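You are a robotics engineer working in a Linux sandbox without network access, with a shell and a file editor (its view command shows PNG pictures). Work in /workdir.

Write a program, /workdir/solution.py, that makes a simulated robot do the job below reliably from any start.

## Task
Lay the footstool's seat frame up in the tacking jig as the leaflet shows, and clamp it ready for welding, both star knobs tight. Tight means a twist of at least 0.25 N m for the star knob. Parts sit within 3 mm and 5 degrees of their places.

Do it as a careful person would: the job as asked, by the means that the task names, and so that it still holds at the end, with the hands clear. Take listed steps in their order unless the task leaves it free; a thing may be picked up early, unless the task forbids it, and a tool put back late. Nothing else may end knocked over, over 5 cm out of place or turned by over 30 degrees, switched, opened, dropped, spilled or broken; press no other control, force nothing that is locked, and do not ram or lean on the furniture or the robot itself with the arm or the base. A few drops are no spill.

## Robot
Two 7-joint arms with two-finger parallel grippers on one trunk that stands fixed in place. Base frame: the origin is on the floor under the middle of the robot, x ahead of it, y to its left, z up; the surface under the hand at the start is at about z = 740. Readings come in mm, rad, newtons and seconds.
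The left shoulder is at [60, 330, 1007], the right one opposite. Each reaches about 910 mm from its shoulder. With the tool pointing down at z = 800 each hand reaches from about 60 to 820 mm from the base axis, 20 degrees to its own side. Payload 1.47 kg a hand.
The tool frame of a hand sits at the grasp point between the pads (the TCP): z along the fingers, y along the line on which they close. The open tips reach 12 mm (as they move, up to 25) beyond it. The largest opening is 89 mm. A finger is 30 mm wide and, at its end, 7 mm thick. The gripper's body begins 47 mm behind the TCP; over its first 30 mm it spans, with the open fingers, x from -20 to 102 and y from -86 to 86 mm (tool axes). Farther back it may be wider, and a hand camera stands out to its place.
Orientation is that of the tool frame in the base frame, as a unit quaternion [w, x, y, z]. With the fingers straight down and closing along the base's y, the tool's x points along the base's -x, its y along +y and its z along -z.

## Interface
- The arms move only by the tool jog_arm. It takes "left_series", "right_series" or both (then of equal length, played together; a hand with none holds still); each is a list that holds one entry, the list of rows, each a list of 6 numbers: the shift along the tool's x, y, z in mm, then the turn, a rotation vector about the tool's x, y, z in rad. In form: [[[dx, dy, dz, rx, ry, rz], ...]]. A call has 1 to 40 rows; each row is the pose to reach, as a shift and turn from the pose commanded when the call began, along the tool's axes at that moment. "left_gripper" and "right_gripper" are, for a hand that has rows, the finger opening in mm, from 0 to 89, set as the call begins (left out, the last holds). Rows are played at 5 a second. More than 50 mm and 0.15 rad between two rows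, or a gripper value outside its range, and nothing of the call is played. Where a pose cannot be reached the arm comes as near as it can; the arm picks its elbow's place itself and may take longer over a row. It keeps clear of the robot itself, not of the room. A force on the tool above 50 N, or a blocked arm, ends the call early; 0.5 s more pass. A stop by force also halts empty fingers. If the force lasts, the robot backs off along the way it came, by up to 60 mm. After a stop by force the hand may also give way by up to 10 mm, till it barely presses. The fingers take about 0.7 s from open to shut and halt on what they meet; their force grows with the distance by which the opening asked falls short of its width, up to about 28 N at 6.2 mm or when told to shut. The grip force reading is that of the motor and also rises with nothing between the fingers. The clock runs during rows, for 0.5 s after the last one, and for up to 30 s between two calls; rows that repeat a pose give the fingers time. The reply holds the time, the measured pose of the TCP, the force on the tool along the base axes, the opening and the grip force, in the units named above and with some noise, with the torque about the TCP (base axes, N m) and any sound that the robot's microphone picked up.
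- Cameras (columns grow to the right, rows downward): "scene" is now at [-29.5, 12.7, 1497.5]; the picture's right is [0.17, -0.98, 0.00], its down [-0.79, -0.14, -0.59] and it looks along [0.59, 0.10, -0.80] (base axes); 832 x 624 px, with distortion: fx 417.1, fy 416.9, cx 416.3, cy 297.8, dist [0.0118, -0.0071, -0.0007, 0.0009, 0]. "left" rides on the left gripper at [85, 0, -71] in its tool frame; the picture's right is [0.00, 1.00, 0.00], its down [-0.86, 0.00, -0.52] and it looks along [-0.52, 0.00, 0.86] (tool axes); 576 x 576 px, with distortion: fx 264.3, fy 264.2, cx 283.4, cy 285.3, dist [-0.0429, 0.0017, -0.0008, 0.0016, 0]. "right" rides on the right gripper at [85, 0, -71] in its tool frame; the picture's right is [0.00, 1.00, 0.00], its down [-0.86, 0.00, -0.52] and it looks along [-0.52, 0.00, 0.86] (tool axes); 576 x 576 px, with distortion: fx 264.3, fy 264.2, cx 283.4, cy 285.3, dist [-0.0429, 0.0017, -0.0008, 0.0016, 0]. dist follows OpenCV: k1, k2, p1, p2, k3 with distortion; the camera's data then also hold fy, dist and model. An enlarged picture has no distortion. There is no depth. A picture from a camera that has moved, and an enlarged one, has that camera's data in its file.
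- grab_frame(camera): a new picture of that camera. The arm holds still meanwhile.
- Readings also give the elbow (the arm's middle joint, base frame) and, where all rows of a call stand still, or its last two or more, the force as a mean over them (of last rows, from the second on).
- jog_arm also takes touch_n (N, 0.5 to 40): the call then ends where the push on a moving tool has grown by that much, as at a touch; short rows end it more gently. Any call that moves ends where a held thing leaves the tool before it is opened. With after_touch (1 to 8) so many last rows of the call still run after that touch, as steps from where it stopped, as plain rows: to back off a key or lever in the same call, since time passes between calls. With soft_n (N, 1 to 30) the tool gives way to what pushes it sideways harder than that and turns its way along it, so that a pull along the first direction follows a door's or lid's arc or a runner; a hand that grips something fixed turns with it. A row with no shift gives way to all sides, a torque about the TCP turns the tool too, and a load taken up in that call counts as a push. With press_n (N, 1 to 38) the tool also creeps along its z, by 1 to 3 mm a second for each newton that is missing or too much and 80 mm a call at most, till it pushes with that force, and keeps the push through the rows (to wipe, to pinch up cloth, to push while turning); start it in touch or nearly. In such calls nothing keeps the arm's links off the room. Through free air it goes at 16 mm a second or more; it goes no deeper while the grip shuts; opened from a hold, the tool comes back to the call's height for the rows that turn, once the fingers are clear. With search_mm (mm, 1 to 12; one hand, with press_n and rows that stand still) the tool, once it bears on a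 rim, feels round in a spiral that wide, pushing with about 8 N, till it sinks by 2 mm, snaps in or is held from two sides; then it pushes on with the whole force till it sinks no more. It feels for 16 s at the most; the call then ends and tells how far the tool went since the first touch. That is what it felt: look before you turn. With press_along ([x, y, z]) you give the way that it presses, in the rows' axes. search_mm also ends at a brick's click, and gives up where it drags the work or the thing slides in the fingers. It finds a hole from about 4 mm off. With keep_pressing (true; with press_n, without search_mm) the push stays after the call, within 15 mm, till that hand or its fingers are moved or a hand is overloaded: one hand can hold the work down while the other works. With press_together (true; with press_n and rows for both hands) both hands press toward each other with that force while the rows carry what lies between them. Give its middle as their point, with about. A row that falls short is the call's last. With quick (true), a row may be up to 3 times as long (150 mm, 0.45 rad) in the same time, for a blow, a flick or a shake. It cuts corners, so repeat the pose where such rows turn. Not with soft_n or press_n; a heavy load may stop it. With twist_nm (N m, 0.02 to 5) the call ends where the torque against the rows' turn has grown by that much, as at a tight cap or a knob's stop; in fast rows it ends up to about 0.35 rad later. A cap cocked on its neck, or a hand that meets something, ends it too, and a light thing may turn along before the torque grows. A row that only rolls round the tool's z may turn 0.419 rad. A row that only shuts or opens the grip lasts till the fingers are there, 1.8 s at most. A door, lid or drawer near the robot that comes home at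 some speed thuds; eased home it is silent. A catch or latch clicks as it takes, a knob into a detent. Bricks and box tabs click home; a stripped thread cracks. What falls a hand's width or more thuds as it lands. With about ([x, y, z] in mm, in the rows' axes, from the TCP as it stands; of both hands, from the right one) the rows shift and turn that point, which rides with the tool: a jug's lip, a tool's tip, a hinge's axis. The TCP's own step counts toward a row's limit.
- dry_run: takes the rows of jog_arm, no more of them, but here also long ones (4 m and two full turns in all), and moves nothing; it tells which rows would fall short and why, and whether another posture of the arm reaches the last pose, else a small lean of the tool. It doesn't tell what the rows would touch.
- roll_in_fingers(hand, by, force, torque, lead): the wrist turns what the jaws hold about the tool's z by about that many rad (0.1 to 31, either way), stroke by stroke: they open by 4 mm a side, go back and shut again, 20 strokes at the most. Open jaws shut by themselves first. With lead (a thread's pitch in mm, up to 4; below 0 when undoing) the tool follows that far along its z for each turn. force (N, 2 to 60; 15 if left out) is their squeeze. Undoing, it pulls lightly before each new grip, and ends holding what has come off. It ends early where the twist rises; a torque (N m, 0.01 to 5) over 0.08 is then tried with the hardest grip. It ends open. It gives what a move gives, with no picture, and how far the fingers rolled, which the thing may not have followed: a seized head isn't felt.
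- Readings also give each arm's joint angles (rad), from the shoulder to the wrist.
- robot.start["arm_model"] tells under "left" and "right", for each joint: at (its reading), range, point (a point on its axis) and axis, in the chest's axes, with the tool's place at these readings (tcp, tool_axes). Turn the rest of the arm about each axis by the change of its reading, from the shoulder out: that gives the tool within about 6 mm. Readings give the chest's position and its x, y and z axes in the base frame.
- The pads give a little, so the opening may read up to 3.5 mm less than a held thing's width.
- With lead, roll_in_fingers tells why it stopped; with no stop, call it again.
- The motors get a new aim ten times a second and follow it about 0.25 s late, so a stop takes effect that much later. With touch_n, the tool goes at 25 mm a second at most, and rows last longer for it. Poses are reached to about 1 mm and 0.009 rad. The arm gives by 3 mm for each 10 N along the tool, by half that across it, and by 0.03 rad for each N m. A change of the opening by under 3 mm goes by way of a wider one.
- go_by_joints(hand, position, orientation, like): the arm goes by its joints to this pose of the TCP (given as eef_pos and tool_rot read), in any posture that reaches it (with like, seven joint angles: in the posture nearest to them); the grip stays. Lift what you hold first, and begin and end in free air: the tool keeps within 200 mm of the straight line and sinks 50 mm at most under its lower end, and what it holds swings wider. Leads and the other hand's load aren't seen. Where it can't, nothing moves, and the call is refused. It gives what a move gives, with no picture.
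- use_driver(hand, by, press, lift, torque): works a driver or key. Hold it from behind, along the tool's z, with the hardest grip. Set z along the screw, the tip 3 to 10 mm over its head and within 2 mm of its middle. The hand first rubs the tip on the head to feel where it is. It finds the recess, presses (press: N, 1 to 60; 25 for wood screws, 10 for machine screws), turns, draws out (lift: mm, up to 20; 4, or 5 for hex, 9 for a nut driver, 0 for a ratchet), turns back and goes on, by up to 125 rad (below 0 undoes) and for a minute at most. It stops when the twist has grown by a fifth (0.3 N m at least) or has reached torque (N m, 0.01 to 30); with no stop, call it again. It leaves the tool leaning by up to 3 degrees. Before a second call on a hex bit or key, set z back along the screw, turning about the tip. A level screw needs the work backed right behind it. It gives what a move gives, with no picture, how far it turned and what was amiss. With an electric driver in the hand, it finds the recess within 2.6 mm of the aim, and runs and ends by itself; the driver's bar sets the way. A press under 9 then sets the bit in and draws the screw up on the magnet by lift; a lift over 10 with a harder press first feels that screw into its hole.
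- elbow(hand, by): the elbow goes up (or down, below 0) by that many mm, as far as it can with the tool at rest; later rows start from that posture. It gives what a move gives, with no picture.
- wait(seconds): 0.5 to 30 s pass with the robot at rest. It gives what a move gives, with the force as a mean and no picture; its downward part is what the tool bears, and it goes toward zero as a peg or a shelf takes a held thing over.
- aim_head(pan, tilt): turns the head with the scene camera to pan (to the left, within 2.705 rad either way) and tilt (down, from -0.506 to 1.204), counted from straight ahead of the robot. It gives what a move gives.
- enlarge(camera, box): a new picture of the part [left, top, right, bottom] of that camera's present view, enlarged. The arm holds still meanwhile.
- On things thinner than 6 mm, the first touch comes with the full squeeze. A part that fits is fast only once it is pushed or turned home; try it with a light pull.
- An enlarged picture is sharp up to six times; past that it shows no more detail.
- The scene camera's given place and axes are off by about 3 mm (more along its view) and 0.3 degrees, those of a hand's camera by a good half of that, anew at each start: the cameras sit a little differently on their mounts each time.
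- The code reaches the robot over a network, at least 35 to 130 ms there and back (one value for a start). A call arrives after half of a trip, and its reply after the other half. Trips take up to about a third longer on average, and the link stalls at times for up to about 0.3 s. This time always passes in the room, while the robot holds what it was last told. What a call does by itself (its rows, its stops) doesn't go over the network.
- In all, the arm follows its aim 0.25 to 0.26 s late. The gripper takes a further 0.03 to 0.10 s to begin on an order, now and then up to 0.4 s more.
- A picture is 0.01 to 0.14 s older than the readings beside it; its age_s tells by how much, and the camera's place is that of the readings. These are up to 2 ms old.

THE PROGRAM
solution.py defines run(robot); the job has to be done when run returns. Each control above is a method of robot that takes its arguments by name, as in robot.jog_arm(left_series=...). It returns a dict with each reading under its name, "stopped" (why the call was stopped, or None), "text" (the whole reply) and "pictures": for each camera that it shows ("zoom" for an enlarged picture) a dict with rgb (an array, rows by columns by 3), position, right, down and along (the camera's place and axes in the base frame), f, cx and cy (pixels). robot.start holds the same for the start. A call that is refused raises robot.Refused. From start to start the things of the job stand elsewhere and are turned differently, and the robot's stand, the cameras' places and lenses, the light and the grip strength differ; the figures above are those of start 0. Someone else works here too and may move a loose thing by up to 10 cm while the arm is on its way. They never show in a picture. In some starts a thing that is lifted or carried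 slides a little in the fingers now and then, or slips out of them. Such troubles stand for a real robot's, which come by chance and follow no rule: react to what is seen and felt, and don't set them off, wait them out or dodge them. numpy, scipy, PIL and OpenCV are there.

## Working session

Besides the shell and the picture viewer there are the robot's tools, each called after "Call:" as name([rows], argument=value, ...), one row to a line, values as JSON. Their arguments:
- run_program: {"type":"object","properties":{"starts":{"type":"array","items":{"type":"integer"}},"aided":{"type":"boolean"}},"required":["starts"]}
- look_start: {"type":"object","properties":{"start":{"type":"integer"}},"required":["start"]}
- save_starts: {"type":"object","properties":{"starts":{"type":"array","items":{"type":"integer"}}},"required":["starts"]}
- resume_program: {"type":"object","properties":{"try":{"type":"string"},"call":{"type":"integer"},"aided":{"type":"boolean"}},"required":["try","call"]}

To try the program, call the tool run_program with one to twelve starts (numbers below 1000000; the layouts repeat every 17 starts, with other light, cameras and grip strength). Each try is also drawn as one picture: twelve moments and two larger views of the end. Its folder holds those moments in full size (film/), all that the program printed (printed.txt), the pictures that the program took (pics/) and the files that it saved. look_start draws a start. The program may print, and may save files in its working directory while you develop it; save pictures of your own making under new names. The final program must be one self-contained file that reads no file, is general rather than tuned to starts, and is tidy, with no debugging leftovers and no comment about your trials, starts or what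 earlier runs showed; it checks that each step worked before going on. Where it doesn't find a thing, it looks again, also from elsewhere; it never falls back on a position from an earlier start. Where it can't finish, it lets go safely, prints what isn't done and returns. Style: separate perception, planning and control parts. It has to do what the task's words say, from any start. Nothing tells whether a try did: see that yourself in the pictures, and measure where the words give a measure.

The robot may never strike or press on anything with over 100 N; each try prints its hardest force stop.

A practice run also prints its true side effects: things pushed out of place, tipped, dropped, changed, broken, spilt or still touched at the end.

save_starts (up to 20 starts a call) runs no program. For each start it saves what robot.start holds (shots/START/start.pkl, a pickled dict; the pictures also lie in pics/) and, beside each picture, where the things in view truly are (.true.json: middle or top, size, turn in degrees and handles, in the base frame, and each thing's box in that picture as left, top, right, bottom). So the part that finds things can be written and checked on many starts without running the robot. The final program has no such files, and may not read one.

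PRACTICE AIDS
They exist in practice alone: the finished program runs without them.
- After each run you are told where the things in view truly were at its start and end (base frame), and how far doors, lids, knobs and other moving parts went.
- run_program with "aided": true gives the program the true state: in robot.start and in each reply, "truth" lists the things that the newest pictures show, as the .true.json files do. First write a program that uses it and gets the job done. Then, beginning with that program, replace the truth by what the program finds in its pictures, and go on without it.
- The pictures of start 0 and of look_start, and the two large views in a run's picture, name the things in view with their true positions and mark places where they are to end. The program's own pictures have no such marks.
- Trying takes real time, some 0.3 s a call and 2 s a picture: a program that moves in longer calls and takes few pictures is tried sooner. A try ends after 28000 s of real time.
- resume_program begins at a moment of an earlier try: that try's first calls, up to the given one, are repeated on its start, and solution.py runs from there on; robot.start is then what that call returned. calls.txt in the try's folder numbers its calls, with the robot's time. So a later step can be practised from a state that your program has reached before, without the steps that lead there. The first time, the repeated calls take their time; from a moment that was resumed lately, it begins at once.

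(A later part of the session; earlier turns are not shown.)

```bash
cd /workdir && cat dev/src/60_control.py
```

```text
# =============================================================================
# Control
# =============================================================================

class Trouble(Exception):
    """A step did not go as planned."""


class Arm:
    """One arm: keeps track of its commanded pose and plays paths given in the base frame."""

    def __init__(self, rig, side):
        self.rig, self.side = rig, side
        self.aim = self.pose

    def reading(self, name):
        return self.rig.readings[f"{self.side}_{name}"]

    @property
    def pose(self):
        w, x, y, z = self.reading("tool_rot")
        return shift(self.reading("eef_pos")) @ turn(Rotation.from_quat((x, y, z, w)).as_rotvec())

    @property
    def opening(self):
        return self.reading("gripper_width")

    def holds(self, kind):
        return -4.5 < self.opening - kind.width < 2.5

    def rows(self, path):
        steps = inverse(self.aim) @ np.asarray(path)
        return np.c_[steps[:, :3, 3], rotation_vector(steps)]

    def play(self, path, grip=None, **options):
        """Go through tool poses; returns why the arm stopped early, or None."""
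        path = list(path)
        while path:
            rows = self.rows(path[:40])
            too_far = np.flatnonzero(np.linalg.norm(rows[:, 3:], axis=1) > 2.8)
            count = too_far[0] if len(too_far) else len(rows)
            order = {f"{self.side}_series": [rows[:count].tolist()], **options}
            if grip is not None:
                order[f"{self.side}_gripper"] = float(grip)
            reply = self.rig.call("jog_arm", **order)
            if reply["stopped"] or any("out of reach" in key for key in reply):
                self.aim = self.pose
                return reply["stopped"] or "out of reach"
            self.aim, path = path[count - 1], path[count:]
        return None

    def travel(self, *stations, grip=None, step=45.0):
        """Move through free air by way of stations, with a short rest at each."""
        path, here = [], self.aim
        for station in stations:
            path += [*glide(self.side, here, station, step), station]
            here = station
        stopped = self.play(path, grip)
        if stopped:
            raise Trouble(f"the {self.side} arm was stopped: {stopped}")

    def trim(self, tool):
        """Come to a nearby pose as exactly as the motors allow."""
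        for _ in range(3):
            if (np.abs((self.pose - tool)[:3, 3]).max() < 0.6
                    and np.abs(rotation_vector(inverse(self.pose) @ tool)).max() < 0.007):
                break
            self.aim = self.pose
            self.travel(tool, step=15.0)
        self.aim = tool

    def feel(self, tool, force, gently=0.0):
        """Go straight to a pose, the last stretch slowly; returns whether a touch ended it sooner."""
        start = self.aim
        length = max(np.linalg.norm((tool - start)[:3, 3]), 1e-3)
        slow = min(gently, length)
        marks = np.r_[np.linspace(0, length - slow, int(np.ceil((length - slow) / 5)) + 1)[1:],
                      np.linspace(length - slow, length, int(np.ceil(slow / 1.5)) + 1)[1:], length]
        path = shift(np.outer(marks / length - 1, (tool - start)[:3, 3])) @ tool
        stopped = self.play(path, touch_n=force)
        if stopped and "as much as was asked" not in stopped:
            raise Trouble(f"the {self.side} arm was stopped: {stopped}")
        return bool(stopped)

        self.play([self.aim] * 2, opening)

    def sink(self, height, force):
        """Go slowly straight down to a height, unless the push grows by some force first."""
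        return self.feel(shift((height - self.aim[2, 3]) * Z) @ self.aim, force, np.inf)

    def press(self, path, force, **options):
        """Go through tool poses while pushing straight down."""
        stopped = self.play(path, press_n=force, press_along=(self.aim[:3, :3].T @ -Z).tolist(), **options)
        self.aim = self.pose
        return stopped

    def insert(self, seat, entry):
        """Lower a held part that meets its guides at some height over its seat; returns whether it is in."""
        def height():
            return self.pose[2, 3] - seat[2, 3]

        searched = False
        self.sink(seat[2, 3] - 1.5, 4.0)
        for _ in range(2):
            if 0.7 < height() < entry - 4:
                self.sink(seat[2, 3] - 1.5, 9.0)
            if height() > 2.0:
                self.press([self.aim] * 3, 10.0, search_mm=3.0)
                searched = True
        if searched and height() <= 2.0:
            self.feel(shift((self.aim - seat)[2, 3] * Z) @ seat, 3.0, np.inf)
        return height() <= 2.0

    def screw(self, angle, torque):
        """Roll the knob between the jaws along its thread; returns how far, and whether the torque was met."""
        reply = self.rig.call("roll_in_fingers", hand=self.side, by=angle, force=25.0,
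                              torque=torque, lead=THREAD_PITCH * np.sign(angle))
        self.aim = self.pose
        return abs(reply["fingers rolled"]), "torque asked for" in (reply["stopped"] or "")

    def take_posture(self, tool):
        """Go to a pose by the joints, into the posture with the elbow up."""
        x, y, z, w = Rotation.from_matrix(tool[:3, :3]).as_quat().tolist()
        self.rig.call("go_by_joints", hand=self.side, position=tool[:3, 3].tolist(),
                      orientation=[w, x, y, z], like=solve_arm(self.side, tool[None])[0][0].tolist())
        self.aim = tool if np.linalg.norm((self.pose - tool)[:3, 3]) < 2 else self.pose

    def solids(self):
        """Convex solids round the whole arm as it stands."""
        model = self.rig.robot.start["arm_model"][self.side]
        pose, joints = shift(self.rig.readings["chest position"]), []
        for point, axis, angle, zero in zip(model["point"], model["axis"],
                                            self.reading("joint angles"), model["at"]):
            joints.append(carry(pose, point))
            pose = pose @ shift(point) @ turn(unit(np.array(axis)) * (angle - zero)) \
                @ shift(-np.array(point))
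        ball = lathe((45, -66), (80, -25), (80, 25), (45, 66), count=10)
        links = [np.vstack([ball + a, ball + b]) for a, b in zip(joints, joints[1:6])]
        links.append(1.6 * ball + joints[1])
        return links + [carry(self.pose, solid) for solid in HAND_SOLIDS + finger_solids(self.opening)]


class Rig:
    """The robot: its latest readings, its two arms and its three cameras."""

    def __init__(self, robot):
        self.robot = robot
        self.readings = dict(robot.start)
        self.arms = {side: Arm(self, side) for side in SIDES}
        self.cameras = {name: Camera() for name in ("scene", *SIDES)}
        self.lenses = {name: View(picture, self.cameras[name])
                       for name, picture in robot.start["pictures"].items()}

    def call(self, control, **order):
        try:
            reply = getattr(self.robot, control)(**order)
        except self.robot.Refused as refusal:
            raise Trouble(f"{control} was refused: {refusal}") from None
        self.readings.update(reply)
        return reply

    def look(self, name, points=None):
        """An enlarged view of some points from one camera; without points, a wide one."""
        lens = self.lenses[name]
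        if name in self.arms:
            lens.given = self.arms[name].pose @ HAND_CAMERA
        lens.refresh()
        low, high = np.zeros(2), lens.size.astype(float)
        if points is not None:
            pixels = np.clip(lens.project(points), 0, lens.size)
            low, high = pixels.min(0), pixels.max(0)
        elif name in self.arms:
            low, high = lens.size * (0.08, 0), lens.size * (0.92, 0.84)
        size = lens.size * np.clip(((high - low) / lens.size).max(), 1 / 6, 1)
        corner = np.clip((low + high - size) / 2, 0, lens.size - size)
        box = np.r_[corner, corner + size].round().astype(int).tolist()
        picture = self.call("enlarge", camera=name, box=box)["pictures"]["zoom"]
        blockers = []
        for side, arm in self.arms.items():
            solids = arm.solids()
            if side == name:
                solids = [carry(arm.pose, solid)
                          for solid in HAND_SOLIDS[:1] + finger_solids(arm.opening)]
            blockers += solids
        return View(picture, self.cameras[name], self.arms[name].pose if name in self.arms else None,
                    blockers)

    def look_at(self, name, part, margin=14.0):
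        half = part.kind.half + margin
        return self.look(name, carry(part.pose, box_corners(-half, half)))
```

```bash
cd /workdir && cat dev/src/00_head.py dev/src/10_models.py
```

```text
"""Lay the footstool's seat frame up in the tacking jig and clamp it.

The leaflet's order is kept: stop pins, long tubes, short tubes, thin tubes,
leg sockets, clamp bars, star knobs.  The file has five parts: models (shapes
of the parts, the jig and the robot), perception, planning, control and the job.
Lengths are in mm, angles in rad; a pose is a 4 x 4 matrix in the base frame.
"""
import contextlib
import copy
import functools
import itertools
from dataclasses import dataclass, replace

import cv2
import numpy as np
from scipy.optimize import least_squares, linear_sum_assignment
from scipy.spatial import ConvexHull
from scipy.spatial.transform import Rotation

# =============================================================================
# Geometry
# =============================================================================

X, Y, Z = np.eye(3)


def unit(v):
    return v / np.maximum(np.linalg.norm(v, axis=-1, keepdims=True), 1e-9)


def wrap(angle):
    return (angle + np.pi) % (2 * np.pi) - np.pi


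def shift(vector):
    """The pose (or stack of poses) that shifts by a vector."""
    vector = np.asarray(vector, float)
    pose = np.tile(np.eye(4), vector.shape[:-1] + (1, 1))
    pose[..., :3, 3] = vector
    return pose


def turn(vector):
    """The pose (or stack of poses) that turns by a rotation vector."""
    vector = np.asarray(vector, float)
    pose = np.tile(np.eye(4), vector.shape[:-1] + (1, 1))
    matrices = Rotation.from_rotvec(vector.reshape(-1, 3)).as_matrix()
    pose[..., :3, :3] = matrices.reshape(vector.shape[:-1] + (3, 3))
    return pose


def spin(axis, angles):
    """Turns about one axis by one angle or by many."""
    return turn(np.multiply.outer(angles, axis))


def inverse(pose):
    return np.linalg.inv(pose)


def carry(pose, points):
    """Points given in the frame of a pose (or of each of a stack), in the outer frame."""
    moved = np.asarray(points, float) @ np.swapaxes(pose[..., :3, :3], -1, -2)
    return moved + (pose[..., None, :3, 3] if pose.ndim > 2 else pose[:3, 3])


def rotation_vector(pose):
    return Rotation.from_matrix(pose[..., :3, :3]).as_rotvec()


def heading(vector):
    return np.arctan2(vector[..., 1], vector[..., 0])


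def angle_between(a, b):
    return np.arccos(np.clip(np.sum(unit(a) * unit(b), axis=-1), -1, 1))


def box_corners(low, high):
    return np.array(list(itertools.product(*zip(low, high))), float)


def circle(radius, z=0.0, count=24):
    angles = np.linspace(0, 2 * np.pi, count, endpoint=False)
    return np.c_[radius * np.cos(angles), radius * np.sin(angles), np.full(count, z)]


def lathe(*profile, count=24):
    """The corners of a solid of revolution, from (radius, height) pairs."""
    return np.vstack([circle(radius, z, count) for radius, z in profile])


def skin(solids, spacing):
    """Points spread over the faces of convex solids."""
    points = list(solids)
    for corners in solids:
        for triangle in corners[ConvexHull(corners).simplices]:
            count = int(np.linalg.norm(triangle - np.roll(triangle, 1, 0), axis=1).max() * 2 / spacing) + 1
            a, b = np.triu_indices(count + 1)
            points.append(np.c_[a, b - a, count - b] @ triangle / count)
    points = np.vstack(points)
    return points[np.unique(np.round(points / spacing), axis=0, return_index=True)[1]]


def mirrored(x, y):
    return [(sx * x, sy * y) for sx in (-1, 1) for sy in (-1, 1)]


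# =============================================================================
# Models
# =============================================================================
# The jig's frame lies in the middle of the plate's top, with y along its long side.

BENCH_Z = 740.0
BOARD_Z = 750.0
PLATE_Z = 766.0
PLATE = np.array([115.0, 160.0, 16.0])      # half depth, half length, thickness
HOLES = np.array([(x, y, 0.0) for x, y in mirrored(97.5, 110)])
RING_RADIUS = 9.4
PEGS = mirrored(57, 107)
STUDS = [(0, -78), (0, 78)]
STUD_TOP = 46.0
STOP_HEIGHT = 10.0
STOPS = [(sorted((sx * x0, sx * x1)), sorted((sy * y0, sy * y1)))
         for x0, x1, y0, y1 in [(44, 60, 8, 16), (44, 60, 29, 37), (44, 60, 53, 61),
                                (57.5, 69.5, 62, 86), (68, 92, 140.5, 152.5),
                                (26, 44, 140.5, 152.5), (26, 40, 109, 119.5)]
         for sx, sy in mirrored(1, 1)]

# Solids are convex, and given by their corners.  The plate and a pin rack sit on one board.
PLATE_SOLID = box_corners(-PLATE, PLATE * (1, 1, 0))
STOP_SOLIDS = [box_corners((xs[0], ys[0], 0), (xs[1], ys[1], STOP_HEIGHT)) for xs, ys in STOPS]
BOARD_SOLID = box_corners((-200, -430, -26), (130, 430, -16))
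RACK_SOLID = box_corners((-174, 371, -16), (4, 399, -4))
JIG_SOLIDS = [BOARD_SOLID, RACK_SOLID, PLATE_SOLID, *STOP_SOLIDS,
              *[lathe((10.4, 0), (10.4, 12), (7.5, 17)) + (x, y, 0) for x, y in PEGS],
              *[lathe((4, 0), (4, STUD_TOP), count=12) + (x, y, 0) for x, y in STUDS]]

UPRIGHT, LYING = np.eye(4), turn(np.pi / 2 * Y)


@dataclass(frozen=True, eq=False)
class Kind:
    """A kind of part.  Its frame lies in its middle, z up as it sits in the jig, x along a rod."""
    name: str
    pieces: list        # (solid, colour); the first piece is the one to grip
    width: float        # across the jaws
    places: list        # its poses in the jig's frame
    repeats: int        # how often its shape repeats round z
    reversible: bool    # whether it may go in upside down
    face: tuple = None  # (solid, colour) to look for, where the sides mirror what is round them

    @property
    def is_rod(self):
        return self.repeats == 2

    @property
    def looks(self):
        return [self.face] if self.face else self.pieces

    @property
    def corners(self):
        return np.vstack([solid for solid, _ in self.pieces])

    @property
    def half(self):
        return self.corners.max(0)


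def rod(name, size, chamfer, colour, places, yaw=0.0, face=None):
    halves = np.array(size) / 2 - chamfer * np.array([Y, Z])
    solid = np.unique(np.vstack([box_corners(-half, half) for half in halves]), axis=0)
    return Kind(name, [(solid, colour)], size[1],
                [shift(place) @ turn(yaw * Z) for place in places], 2, True, face)


def star(*profile):
    """A five-lobed solid of revolution, with a flank toward +x."""
    corners = lathe(*profile, count=40)
    corners[:, :2] -= 1.5 * np.cos(5 * heading(corners))[:, None] * unit(corners[:, :2])
    return corners


PIN = Kind("stop pin", [(lathe((7, -14), (7, 18.5), (4.75, 22)), "blue"),
                        (lathe((2.5, -22), (4, -19.5), (4, -14), count=16), "steel")],
           14.0, [shift(hole + 14 * Z) for hole in HOLES], 24, False)
LONG_TUBE = rod("long tube", (280, 20, 20), 1.4, "dark", [(-80, 0, 10), (80, 0, 10)], np.pi / 2)
SHORT_TUBE = rod("short tube", (139, 20, 20), 1.4, "dark", [(0, -130, 10), (0, 130, 10)])
THIN_TUBE = rod("thin tube", (139, 15, 15), 1.2, "steel", [(0, y, 7.5) for y in (-45, 0, 45)],
                face=(box_corners((-69.5, -6.7, 6.9), (69.5, 6.7, 7.1)), "steel"))
SOCKET = Kind("leg socket", [(lathe((12.5, -21), (12.5, 21)), "dark")],
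              25.0, [shift((x, y, 21)) for x, y in mirrored(56.5, 106.5)], 24, True)
BAR = rod("clamp bar", (184, 20, 12), 0.0, "red", [(x, y, 26) for x, y in STUDS])
KNOB = Kind("star knob", [(star((16.5, -3), (18.5, -1), (18.5, 13), (16.5, 15)), "dark"),
                          (lathe((8.75, -15), (8.75, -3)), "brass")],
            37.8, [shift((x, y, 47)) for x, y in STUDS], 5, False)
LEAFLET_ORDER = (PIN, LONG_TUBE, SHORT_TUBE, THIN_TUBE, SOCKET, BAR, KNOB)
THREAD_PITCH = 1.25


@dataclass(eq=False)
class Part:
    kind: Kind
    pose: np.ndarray
    match: float = 0.0      # how well the pictures bore it out, from 0 to 1
    place: int = None       # which of its kind's places it sits in

    @property
    def middle(self):
        return self.pose[:3, 3]

    @property
    def solids(self):
        return [carry(self.pose, solid) for solid, _ in self.kind.pieces]

    @property
    def is_lying(self):
        return abs(self.pose[2, 2]) < 0.7


# The robot.  A tool pose with no lean and no yaw has its camera toward +x.
SIDES = {"left": 1, "right": -1}
SHOULDERS = {side: np.array([60.0, 330.0 * sign, 1007.0]) for side, sign in SIDES.items()}
DOWNWARD = np.diag([1.0, -1.0, -1.0, 1.0])
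HAND_CAMERA = shift((85, 0, -71)) @ turn(-0.5434 * Y) @ turn(np.pi / 2 * Z)
MAX_OPENING = 89.0
PAD_HALF_WIDTH = 16.0


def tip_reach(opening):
    """How far the fingertips stand beyond the TCP; they swing on links."""
    return -28.4 + np.sqrt(53.6 ** 2 - (opening / 2 - 9.5) ** 2)


def finger_solids(opening):
    """Pad, bracket and links of both fingers as convex solids in the tool frame."""
    inner, tip = opening / 2, tip_reach(opening)

    def slab(half_width, *outline):
        return np.array([(x, inner + y, tip + z) for x in (-half_width, half_width)
                         for y, z in outline], float)

    finger = [slab(PAD_HALF_WIDTH, (0, 0), (6.5, 0), (6.5, -41), (0, -41)),
              slab(8.5, (6, -6), (12.5, -7), (12.5, -45), (6, -45)),
              slab(14, (2, -40), (15, -40), (15, -72), (2, -72)),
              slab(9, (12, -44), (28, -56), (49, -68), (44, -85), (12, -72))]
    return finger + [solid * (1, -1, 1) for solid in finger]


HAND_SOLIDS = [
    np.vstack([box_corners((-21, -53, -46), (32, 53, -46)),
               box_corners((-38, -53, -150), (38, 53, -150))]),     # body
    lathe((55, -150), (55, -290), count=12),                        # flange and wrist
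    box_corners((-58, -30, -122), (-30, 30, -82)),                  # box on its back
    np.array([(x, y, z) for y in (-14, 14)
              for x, z in ((73, -78), (95, -65), (111, -86), (87, -101))], float),   # camera
    np.array([(x, y, z) for y in (-7, 7)
              for x, z in ((30, -135), (30, -120), (85, -88), (85, -102))], float)]  # its stalk
```

```bash
cd /workdir && cat dev/src/40_kin.py dev/src/50_plan.py
```

```text
# =============================================================================
# Planning: the arms' reach
# =============================================================================

UPPER_ARM, FOREARM = np.hypot(52.5, 293.0), np.hypot(77.5, 342.5)
FOREARM_BEND = np.arctan2(77.5, 342.5)
UPPER_ARM_BEND = np.arctan2(52.5, 293.0)
WRIST_OFFSET, WRIST_TO_TCP = 76.0, 246.8


def solve_arm(side, tools):
    """Joint angles with the elbow up for a stack of tool poses; also the wrists and forearms."""
    axis = tools[:, :3, 2]
    flange = tools[:, :3, 3] - WRIST_TO_TCP * axis - SHOULDERS[side]
    forward = unit(flange)
    for _ in range(10):
        wrist = flange - WRIST_OFFSET * unit(forward - axis * np.sum(forward * axis, -1, keepdims=True))
        distance = np.linalg.norm(wrist, axis=-1)
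        span = np.clip(distance, 100, UPPER_ARM + FOREARM - 1e-6)
        pan, rise = heading(wrist), np.arcsin(wrist[:, 2] / distance)
        lower = rise - FOREARM_BEND - np.arccos(
            (FOREARM ** 2 + span ** 2 - UPPER_ARM ** 2) / (2 * FOREARM * span))
        forward = np.c_[np.cos(pan) * np.cos(lower), np.sin(pan) * np.cos(lower), np.sin(lower)]
    upper = rise + UPPER_ARM_BEND + np.arccos(
        (UPPER_ARM ** 2 + span ** 2 - FOREARM ** 2) / (2 * UPPER_ARM * span))
    across = np.c_[-np.sin(pan), np.cos(pan), np.zeros_like(pan)]
    forearm = np.stack([np.cross(across, forward), across, forward], axis=1)
    hand = forearm @ tools[:, :3, :3] * (-1, -1, 1)
    flip = -SIDES[side]
    joints = np.c_[flip * pan, np.pi / 2 - upper, np.zeros_like(pan), upper - lower,
                   flip * np.arctan2(hand[:, 1, 2], hand[:, 0, 2]),
                   np.arccos(np.clip(hand[:, 2, 2], -1, 1)),
                   flip * np.arctan2(hand[:, 2, 1], -hand[:, 2, 0])]
    return joints, wrist + SHOULDERS[side], forward


def strain(side, tools):
    """How awkward each tool pose is for an arm: 0 when easy, infinite when out of reach."""
    joints, wrists, _ = solve_arm(side, tools.reshape(-1, 4, 4))
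    distance = np.linalg.norm(wrists - SHOULDERS[side], axis=1)
    zones = ((distance, 605, 641), (-distance, -270, -200), (joints[:, 3], 2.75, 3.05),
             (np.abs(joints[:, 4]), 1.6, 2.5), (-joints[:, 5], -0.55, -0.28),
             (joints[:, 5], 2.3, 2.7), (np.abs(joints[:, 6]), 2.0, 2.8), (joints[:, 0], 1.2, 1.6))
    cost = np.zeros(len(joints))
    for value, easy, limit in zones:
        excess = np.maximum(value - easy, 0) / (limit - easy)
        cost += np.where(excess > 1, np.inf, excess ** 2)
    return cost.reshape(tools.shape[:-2])


def lean_and_yaw(side, tool):
    """Split a tool's orientation into a lean from the vertical and a yaw that the wrist can wind to."""
    axis = tool[:3, 2]
    lean = unit(np.cross(-Z, axis)) * angle_between(-Z, axis)
    outward = heading(tool[:3, 3] - WRIST_TO_TCP * axis - SHOULDERS[side])
    return lean, outward + wrap(heading((turn(-lean) @ tool)[:3, 0]) - outward)


def glide(side, start, end, step):
    """Tool poses from start (left out) to end, no more than a step apart, easing in and out."""
    (lean0, yaw0), (lean1, yaw1) = lean_and_yaw(side, start), lean_and_yaw(side, end)
    travel = end[:3, 3] - start[:3, 3]
    turning = np.linalg.norm(lean1 - lean0) + abs(yaw1 - yaw0)
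    count = max(1, int(np.ceil(max(np.linalg.norm(travel) / step, turning / 0.14))))
    speeds = np.ones(count) if count < 3 else np.r_[0.5, np.ones(count - 1), 0.5]
    share = np.cumsum(speeds)[:, None] / speeds.sum()
    return shift(start[:3, 3] + share * travel) @ turn(lean0 + share * (lean1 - lean0)) \
        @ spin(Z, yaw0 + share[:, 0] * (yaw1 - yaw0)) @ DOWNWARD


def viewing_poses(target, yaws, tilts, distances, raises=(0.25,)):
    """Tool poses whose camera sees a target at some distance, a little above the picture's middle."""
    yaw, tilt, distance, up = np.array(list(itertools.product(yaws, tilts, distances, raises))).T
    sight = np.c_[np.zeros_like(up), -np.sin(up), np.cos(up)] * distance[:, None]
    tools = spin(Z, yaw) @ DOWNWARD @ spin(Y, tilt)
    tools[:, :3, 3] = target - (tools @ HAND_CAMERA @ shift(sight))[:, :3, 3]
    return tools


def overview_pose(side, target, yaw, tilt, distance):
    """A reachable pose, high over the bench, that comes near the wished view of a target; or None."""
    yaws, tilts = yaw + np.linspace(-0.6, 0.6, 7), tilt + np.linspace(-0.45, 0.6, 8)
    tools = viewing_poses(target, yaws, tilts, [distance], (0.1, 0.2, 0.3))
    wish = np.array([abs(a - yaw) + abs(b - tilt) + abs(c - 0.2) for a, b, c in
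                     itertools.product(yaws, tilts, (0.1, 0.2, 0.3))])
    cost = wish + 0.5 * strain(side, tools) + np.where(tools[:, 2, 3] < BENCH_Z + 170, np.inf, 0)
    return tools[cost.argmin()] if np.isfinite(cost.min()) else None


def parking_pose(side):
    """Off to the side, where the arm hides nothing from the head and its camera has the jig in view."""
    return viewing_poses(np.array([600.0, 0.0, 800.0]), [1.9 * SIDES[side]], [-0.8], [680], (0.15,))[0]


# =============================================================================
# Planning: grasps, places and routes
# =============================================================================

HOVER = 60.0            # the hand comes down and goes up again this far, straight
RELEASE_GAP = 2.2       # how far each finger opens from a part that has been placed
SLIDE_OPENING = 40.0
MAX_LEAN = np.radians(72)
DETOUR_COST = 7.0       # above this cost of a move, a stopover with a new grasp is considered
CRUISE_LEVELS = PLATE_Z + np.array([45.0, 70.0, 110.0, 170.0])     # of the lowest thing carried
FINGER_MARGINS = ((1, 1.0, np.inf), (3, 1.0, 0.5), (7, 1.0, 0.3))    # (aside, below, cost if nearer)
HAND_MARGINS = ((10, 3.0, np.inf), (22, 10.0, 0.6))
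CRUISE_MARGINS = ((3, 8.0, np.inf), (10, 20.0, 1.0), (22, 20.0, 0.3))


@dataclass
class Move:
    """One arm takes a part and sets it down again."""
    side: str
    part: Part
    pick: np.ndarray        # the tool's pose at the grasp
    opening: float          # of the jaws on the way there
    held: np.ndarray        # the part's pose in the tool's frame
    target: np.ndarray      # the part's pose as it is let go
    cost: float
    place: int = None       # the place in the jig, if that is where it goes


@dataclass
class Slide:
    """One arm drags a rod to where it can be gripped."""
    side: str
    part: Part
    path: np.ndarray        # the tool's poses as it drags
    cost: float


@functools.cache
def hand_points(*openings):
    """Points on the fingers at some openings, and sparser ones on the rest of the hand."""
    fingers = [finger_solids(opening) for opening in openings]
    return (skin([solid for solids in fingers for solid in solids[:2] + solids[4:6]], 4.5),
            skin(HAND_SOLIDS + fingers[0][2:4] + fingers[0][6:], 14.0))


def nearness(terrain, points, margins):
    """The cost of how near sets of points come to the terrain."""
    cost = np.zeros(len(points))
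    for aside, below, penalty in margins:
        live = np.isfinite(cost)
        cost[live] += np.where((points[live, :, 2] - terrain.at(points[live], aside)).min(1) < below,
                               penalty, 0)
    return cost


def crowding(side, tools, openings, terrain):
    """The cost of how near fingers, hand and forearm come to things; infinite if they would touch."""
    fingers, hand = hand_points(*openings)
    _, wrists, forearms = solve_arm(side, tools)
    arm = wrists[:, None] - forearms[:, None] * np.array([0, 70, 140, 210])[:, None]
    cost = nearness(terrain, arm, ((60, 65.0, np.inf), (60, 90.0, 0.6)))
    for points, margins in ((hand, HAND_MARGINS), (fingers, FINGER_MARGINS)):
        live = np.flatnonzero(np.isfinite(cost))
        for batch in np.array_split(live, len(live) // 100 + 1):
            cost[batch] += nearness(terrain, carry(tools[batch], points), margins)
    return cost


def effort(side, tools):
    """The cost of holding the tool at some poses, and above them."""
    flat = tools.reshape(-1, 4, 4)
    lean = angle_between(flat[:, :3, 2], -Z)
    cost = np.where(lean < MAX_LEAN, 1.2 * lean ** 2, np.inf)
    for lift in (0, HOVER):
        live = np.isfinite(cost)
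        cost[live] += strain(side, shift(lift * Z) @ flat[live])
    return cost.reshape(tools.shape[:-2])


def best_of(steps):
    return min(filter(None, steps), key=lambda step: step.cost, default=None)


def cheapest(costs, surcharge):
    """The index and size of the least cost plus surcharge; surcharges are slow, so they are put off."""
    order = np.argsort(costs)[:np.isfinite(costs).sum()]
    best = (None, np.inf)
    for start in range(0, len(order), 60):
        batch = order[start:start + 60]
        if costs[batch[0]] >= best[1]:
            break
        totals = costs[batch] + surcharge(batch)
        if totals.min() < best[1]:
            best = (batch[totals.argmin()], totals.min())
    return best


@functools.cache
def grasps(kind, lying):
    """Ways to hold a part that rests level: tool poses and their costs.

    The frame lies in the part's middle, with z up and with x along a part that lies.
    """
    solid = carry(LYING if lying else UPRIGHT, kind.pieces[0][0])
    low, high = solid.min(0), solid.max(0)
    tip = tip_reach(kind.width)
    pad = np.array([(x, 0, tip - z) for x in np.arange(-15.5, 16) for z in np.arange(0.5, 38)])
    standing = not (kind.is_rod or lying)
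    found = []
    for tilt in np.radians(np.arange(-70, 71, 10 if kind.is_rod or standing else 5)):
        tool = DOWNWARD @ turn(tilt * Y)
        points = carry(tool, pad)
        if standing:
            anchor = carry(tool, (0, 0, tip - 10))
            shifts = [(high[2] - depth) * Z - anchor for depth in (2, 6, 10, 14)]
        elif kind.is_rod:
            shifts = [(low[2] + rise - points[:, 2].min()) * Z for rise in (2.2, 5, 8.5, 12.2)]
        else:
            shifts = [(-depth - points[:, 2].min()) * Z for depth in (4.8, 7.5, 10, 14) if depth < -low[2] - 2]
        for move in shifts:
            x, _, z = (points + move).T
            band = np.abs(x) < 1 if standing else z < high[2] if kind.is_rod else np.abs(z) < 1
            band &= (z < high[2] - 1) & (z > low[2]) & (pad[:, 2] < tip - 2)
            if not band.any():
                continue
            reach = [0] if standing else [0, 0.2, 0.4, 0.6, 0.75] if kind.is_rod else [0, 0.3, 0.6]
            for offset in np.unique(np.outer(reach, (-1, 1))) * (high[0] - low[0]) / 2:
                along = 0 if standing else (low[0] + high[0]) / 2 + offset - x[band].mean()
                size = np.sum(band & (x + along > low[0]) & (x + along < high[0]))
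                cost = ((140 if kind.is_rod else 20) / max(size, 1)) ** 2 + (offset / 45) ** 2
                body = carry(shift(move + along * X) @ tool, hand_points(kind.width)[1])
                in_the_way = kind.is_rod and (np.abs(body) < high + (10, 4, 4)).all(1).any()
                if size >= (65 if kind.is_rod else 16) and not in_the_way:
                    found.append((shift(move + along * X) @ tool, cost))
    tools, costs = map(np.array, zip(*found))
    return (tools, costs) if standing else (np.vstack([tools, tools @ turn(np.pi * Z)]), np.tile(costs, 2))


def plan_picks(side, part, terrain):
    """The grasps with which an arm can take a part: tool poses, held poses, openings and costs."""
    kind = part.kind
    frame = part.pose @ inverse(LYING) if part.is_lying else part.pose
    tools, costs = grasps(kind, part.is_lying)
    count = 1 if kind.is_rod or part.is_lying else 10 if kind is KNOB else 24
    tools = frame @ spin(Z, np.arange(count) * 2 * np.pi / count) @ tools[:, None]
    costs = costs[:, None] + effort(side, tools)
    choices, live = np.round(kind.width + np.array([10, 5])), np.isfinite(costs)
    totals = np.full((2, *costs.shape), np.inf)
    for total, opening, extra in zip(totals, choices, (0.0, 0.6)):
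        total[live] = costs[live] + extra + crowding(side, tools[live], (opening, kind.width), terrain)
    yaw = totals.min(0).argmin(1)
    rows = np.flatnonzero(np.isfinite(totals.min((0, 2))))
    tools, totals = tools[rows, yaw[rows]], totals[:, rows, yaw[rows]]
    return tools, inverse(tools) @ part.pose, choices[totals.argmin(0)], totals.min(0)


def plan_slide(side, part, motions, terrain):
    """How an arm can best drag a rod through some motions, both fingertips on its top; or None."""
    tilts = np.radians(np.arange(-60, 61, 10))
    edges = np.outer(np.sign(tilts) * PAD_HALF_WIDTH, -X) + tip_reach(SLIDE_OPENING) * Z
    alongs, yaws = np.array(list(itertools.product((0, -20, 20, -40, 40), (0, -0.17, 0.17)))).T
    spots = shift(np.outer(alongs, X) + part.kind.half[2] * Z) @ spin(Z, yaws)
    tools = turn(heading(part.pose[:3, 0]) * Z) @ spots[:, None, None] \
        @ spin(Z, np.array([-0.5, 0.5]) * np.pi)[:, None] @ DOWNWARD @ spin(Y, tilts) @ shift(-edges)
    paths = motions @ (shift(part.middle) @ tools).reshape(-1, 1, 4, 4)
    costs = np.repeat((alongs / 25) ** 2 + 4 * np.abs(yaws), 2 * len(tilts)) + effort(side, paths[:, 0])
    live = np.isfinite(costs)
    costs[live] += strain(side, paths[live]).mean(1)
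    index, cost = cheapest(costs, lambda batch: crowding(
        side, paths[batch].reshape(-1, 4, 4), (SLIDE_OPENING,), terrain).reshape(len(batch), -1).max(1))
    return None if index is None else Slide(side, part, paths[index], cost + 1)


def seatings(kind, goal):
    """The poses in which a part may be let go so that it ends at a goal, and their costs."""
    count = 2 if kind.is_rod else 24
    poses = goal @ spin(Z, np.arange(count) * 2 * np.pi / count)
    if kind.reversible and not kind.is_rod:
        poses = np.vstack([poses, poses @ turn(np.pi * Y)])
    if kind is not LONG_TUBE:
        return poses, np.zeros(len(poses))
    # A long tube may be set down on one edge, from which it drops flat: that reaches farther.
    rolls = np.radians([0, -3, 3, -6, 6, -9, 9, -12, 12])
    edges = shift(np.c_[0 * rolls, -np.sign(rolls) * 9, np.full(len(rolls), -10)])
    rolled = poses[:, None] @ edges @ spin(X, rolls) @ inverse(edges)
    return rolled.reshape(-1, 4, 4), np.tile((rolls / 0.09) ** 2, count)


def plan_move(side, part, picks, goal, terrain, place=None):
    """The best of some picks that also lets the arm set the part down at a goal; or None."""
    tools, held, openings, pick_costs = picks
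    targets, target_costs = seatings(part.kind, goal)
    releases = targets @ inverse(held)[:, None]
    costs = pick_costs[:, None] + target_costs + effort(side, releases)
    if part.kind is KNOB and place is not None:
        costs[angle_between(releases[..., :3, 2], -Z) > 0.03] = np.inf
    width = part.kind.width
    index, cost = cheapest(costs.ravel(), lambda batch: crowding(
        side, releases.reshape(-1, 4, 4)[batch], (width + 2 * RELEASE_GAP, width), terrain))
    if index is None:
        return None
    row, column = divmod(index, len(targets))
    return Move(side, part, tools[row], float(openings[row]), held[row], targets[column], cost, place)


def plan_route(side, start, end, opening, cargo, terrain):
    """Stations for a way from one tool pose to another: up, across and down; or None.

    cargo holds points on what is carried, in the tool's frame.
    """
    body = np.vstack([hand_points(opening)[0][::5], hand_points(opening)[1][::3], cargo])

    def ways_out(tool, level):
        lift = max(0.0, level - carry(tool, body)[:, 2].min()) * Z
        inward = unit((SHOULDERS[side] - tool[:3, 3]) * (1, 1, 0))
        ways = [[shift(lift) @ tool]]
        hub = shift((*(SHOULDERS[side] - 420 * inward)[:2], level + 130)) @ DOWNWARD
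        outward = heading(-inward)
        hub = hub @ turn(-(outward + np.clip(wrap(lean_and_yaw(side, tool)[1] - outward), -2, 2)) * Z)
        for aside in [shift(lift + pull * inward) @ tool for pull in (80, 160, -80)]:
            ways += [[ways[0][0], aside], [aside], [ways[0][0], aside, hub]]
        ways.append([ways[0][0], hub])
        return [(way, cost) for way in ways if np.isfinite(cost := leg_cost(tool, *way, lift=True))]

    def leg_cost(*stations, lift=False):
        path = np.vstack([glide(side, a, b, 20.0) for a, b in zip(stations, stations[1:])])
        cost = 0.05 + 0.02 * strain(side, path)
        across = np.linalg.norm((path - stations[0])[:, :2, 3], axis=1) > 1 if lift else cost > 0
        if np.isfinite(cost).all() and across.any():
            cost[across] += 0.3 * crowding(side, path[across], (opening,), terrain) \
                + 0.3 * nearness(terrain, carry(path[across], body), CRUISE_MARGINS)
        return cost.sum() + 0.2 * len(stations)

    best = (np.inf, None)
    for level in CRUISE_LEVELS:
        pairs = itertools.product(ways_out(start, level), ways_out(end, level))
        for (out, out_cost), (back, back_cost) in sorted(pairs, key=lambda pair: pair[0][1] + pair[1][1]):
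            least = out_cost + back_cost + 0.0025 * np.linalg.norm((out[-1] - back[-1])[:3, 3]) + 0.4
            if least < best[0] and (cost := out_cost + back_cost + leg_cost(out[-1], back[-1])) < best[0]:
                best = (cost, out + back[::-1] + [end])
    return best[1]


class Planner:
    """Chooses the next move toward having all parts of one kind in their places."""

    def __init__(self, jig, ground, parts):
        self.jig, self.ground, self.parts = jig, ground, parts
        self._terrains, self._picks = {}, {}

    def around(self, part):
        """The terrain with all parts but one."""
        if part not in self._terrains:
            self._terrains[part] = self.ground.with_parts(
                [other for other in self.parts if other is not part])
        return self._terrains[part]

    def picks(self, side, part):
        if (side, part) not in self._picks:
            self._picks[side, part] = plan_picks(side, part, self.around(part))
        return self._picks[side, part]

    def move(self, part, goal, place=None):
        """The best move of a part to a goal by either arm; or None."""
        moves = [plan_move(side, part, picks, goal, self.around(part), place) for side in SIDES
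                 if len((picks := self.picks(side, part))[0])]
        return best_of(moves)

    def clear_spots(self, part, attitudes, count):
        """Poses on the board with room all round, in some attitudes."""
        kind, terrain = part.kind, self.around(part)
        depth = -carry(attitudes[0], kind.corners)[:, 2].min()
        spots = carry(self.jig, Grid((-170, -380), (100, 380), 20.0).points(0.0)).reshape(-1, 3)
        spots[:, 2] = BOARD_Z + depth
        poses = (shift(spots)[:, None] @ attitudes).reshape(-1, 4, 4)
        points = carry(poses, skin([kind.corners], 8.0))
        clear = (terrain.at(points, 10).max(1) < BOARD_Z + 2) & (terrain.at(points).min(1) > BOARD_Z - 2)
        poses, tightness = poses[clear], (terrain.at(points[clear], 22) > BOARD_Z + 2).mean(1)
        chosen = []
        for index in np.argsort(tightness + np.linalg.norm(poses[:, :3, 3] - self.jig[:3, 3], axis=1) / 2000):
            if all(np.abs((poses[index] - other)[:3] * (70, 0, 70, 1)).max() > 45 for other in chosen):
                chosen.append(poses[index])
                if len(chosen) == count:
                    break
        return chosen

    def stopovers(self, part, free):
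        """Moves that set a part down for a new grasp; a pin stands only in a hole."""
        kind = part.kind
        if kind is PIN:
            moves = [self.move(part, self.jig @ kind.places[place], place) for place in free]
        else:
            attitudes = spin(Z, np.arange(0, np.pi, np.pi / 4) if kind.is_rod else np.zeros(1))
            moves = [self.move(part, pose) for pose in self.clear_spots(part, attitudes, 14)]
        if part.is_lying:
            attitudes = spin(Z, np.pi + np.array([0, -0.8, 0.8])) @ LYING
            moves += [self.move(part, pose) for pose in self.clear_spots(part, attitudes, 14)]
        return [(move, move.target) for move in moves if move]

    def slides(self, part):
        """Ways to drag a level rod over clear ground."""
        if not part.kind.is_rod or abs(part.pose[2, 0]) > 0.02:
            return []
        terrain, floor = self.around(part), part.middle[2] - part.kind.half[2]
        points = carry(part.pose, skin([part.kind.corners], 8.0))
        found = []
        shares = np.linspace(0, 1, 6)
        offsets = np.vstack([np.zeros(3), *(circle(distance, count=8) for distance in (20, 45, 80))])
        for offset, angle in itertools.product(offsets, np.radians([0, -25, 25, -50, 50])):
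            motions = shift(part.middle + np.outer(shares, offset)) @ spin(Z, shares * angle) @ shift(-part.middle)
            swept = carry(motions[1:], points)
            if (terrain.at(swept).max() < floor + 2 and terrain.at(swept[-1], 3).max() < floor + 2
                    and (terrain.at(swept[-1]) > floor - 2).mean() > 0.85):
                if slide := best_of(plan_slide(side, part, motions, terrain) for side in SIDES):
                    found.append((replace(slide, cost=slide.cost + abs(angle)), motions[-1] @ part.pose))
        return found

    def onward_cost(self, part, pose, place):
        """What it would still cost to bring a part to its place from another pose."""
        waiting = Part(part.kind, pose)
        self._terrains[waiting] = self.around(part)
        if part.kind is KNOB and waiting.is_lying:
            move = self.move(waiting, shift((*pose[:2, 3], BOARD_Z + KNOB.half[2])))
            return move.cost + 3 if move else np.inf
        if move := self.move(waiting, self.jig @ part.kind.places[place], place):
            return move.cost
        return DETOUR_COST + 3 + min(self.picks(side, waiting)[3].min(initial=np.inf) for side in SIDES)

    def detour(self, part, place, free):
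        """The first step of a way that takes a part to a place in several; or None."""
        best = None
        for steps in (lambda: self.stopovers(part, [other for other in free if other != place]),
                      lambda: self.slides(part)):
            for step, pose in sorted(steps(), key=lambda pair: pair[0].cost):
                if best is None or step.cost < best.cost - 1:
                    cost = step.cost + self.onward_cost(part, pose, place)
                    best = best_of([best, replace(step, cost=cost) if np.isfinite(cost) else None])
            if best and best.cost < DETOUR_COST:
                break
        return best

    def next_move(self, kind):
        loose = [part for part in self.parts if part.kind is kind and part.place is None]
        taken = [part.place for part in self.parts if part.kind is kind]
        free = [place for place in range(len(kind.places)) if place not in taken]
        if not loose:
            return None
        moves = [[self.move(part, self.jig @ kind.places[place], place) for place in free] for part in loose]
        costs = np.array([[min(move.cost, DETOUR_COST) if move else DETOUR_COST + 1 for move in row]
                          for row in moves])
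        pairs = sorted(zip(*linear_sum_assignment(costs ** 2)), key=lambda pair: costs[pair])
        hard = [pair for pair in pairs if costs[pair] >= DETOUR_COST]
        # Pins stop over in holes, so the hard ones go while holes are free; else they go last.
        for row, column in hard + pairs[:len(pairs) - len(hard)] if kind is PIN else pairs:
            move = moves[row][column]
            if costs[row, column] >= DETOUR_COST:
                move = best_of([move, self.detour(loose[row], free[column], free)])
            if move:
                return move
        return best_of(sum(moves, []))
```

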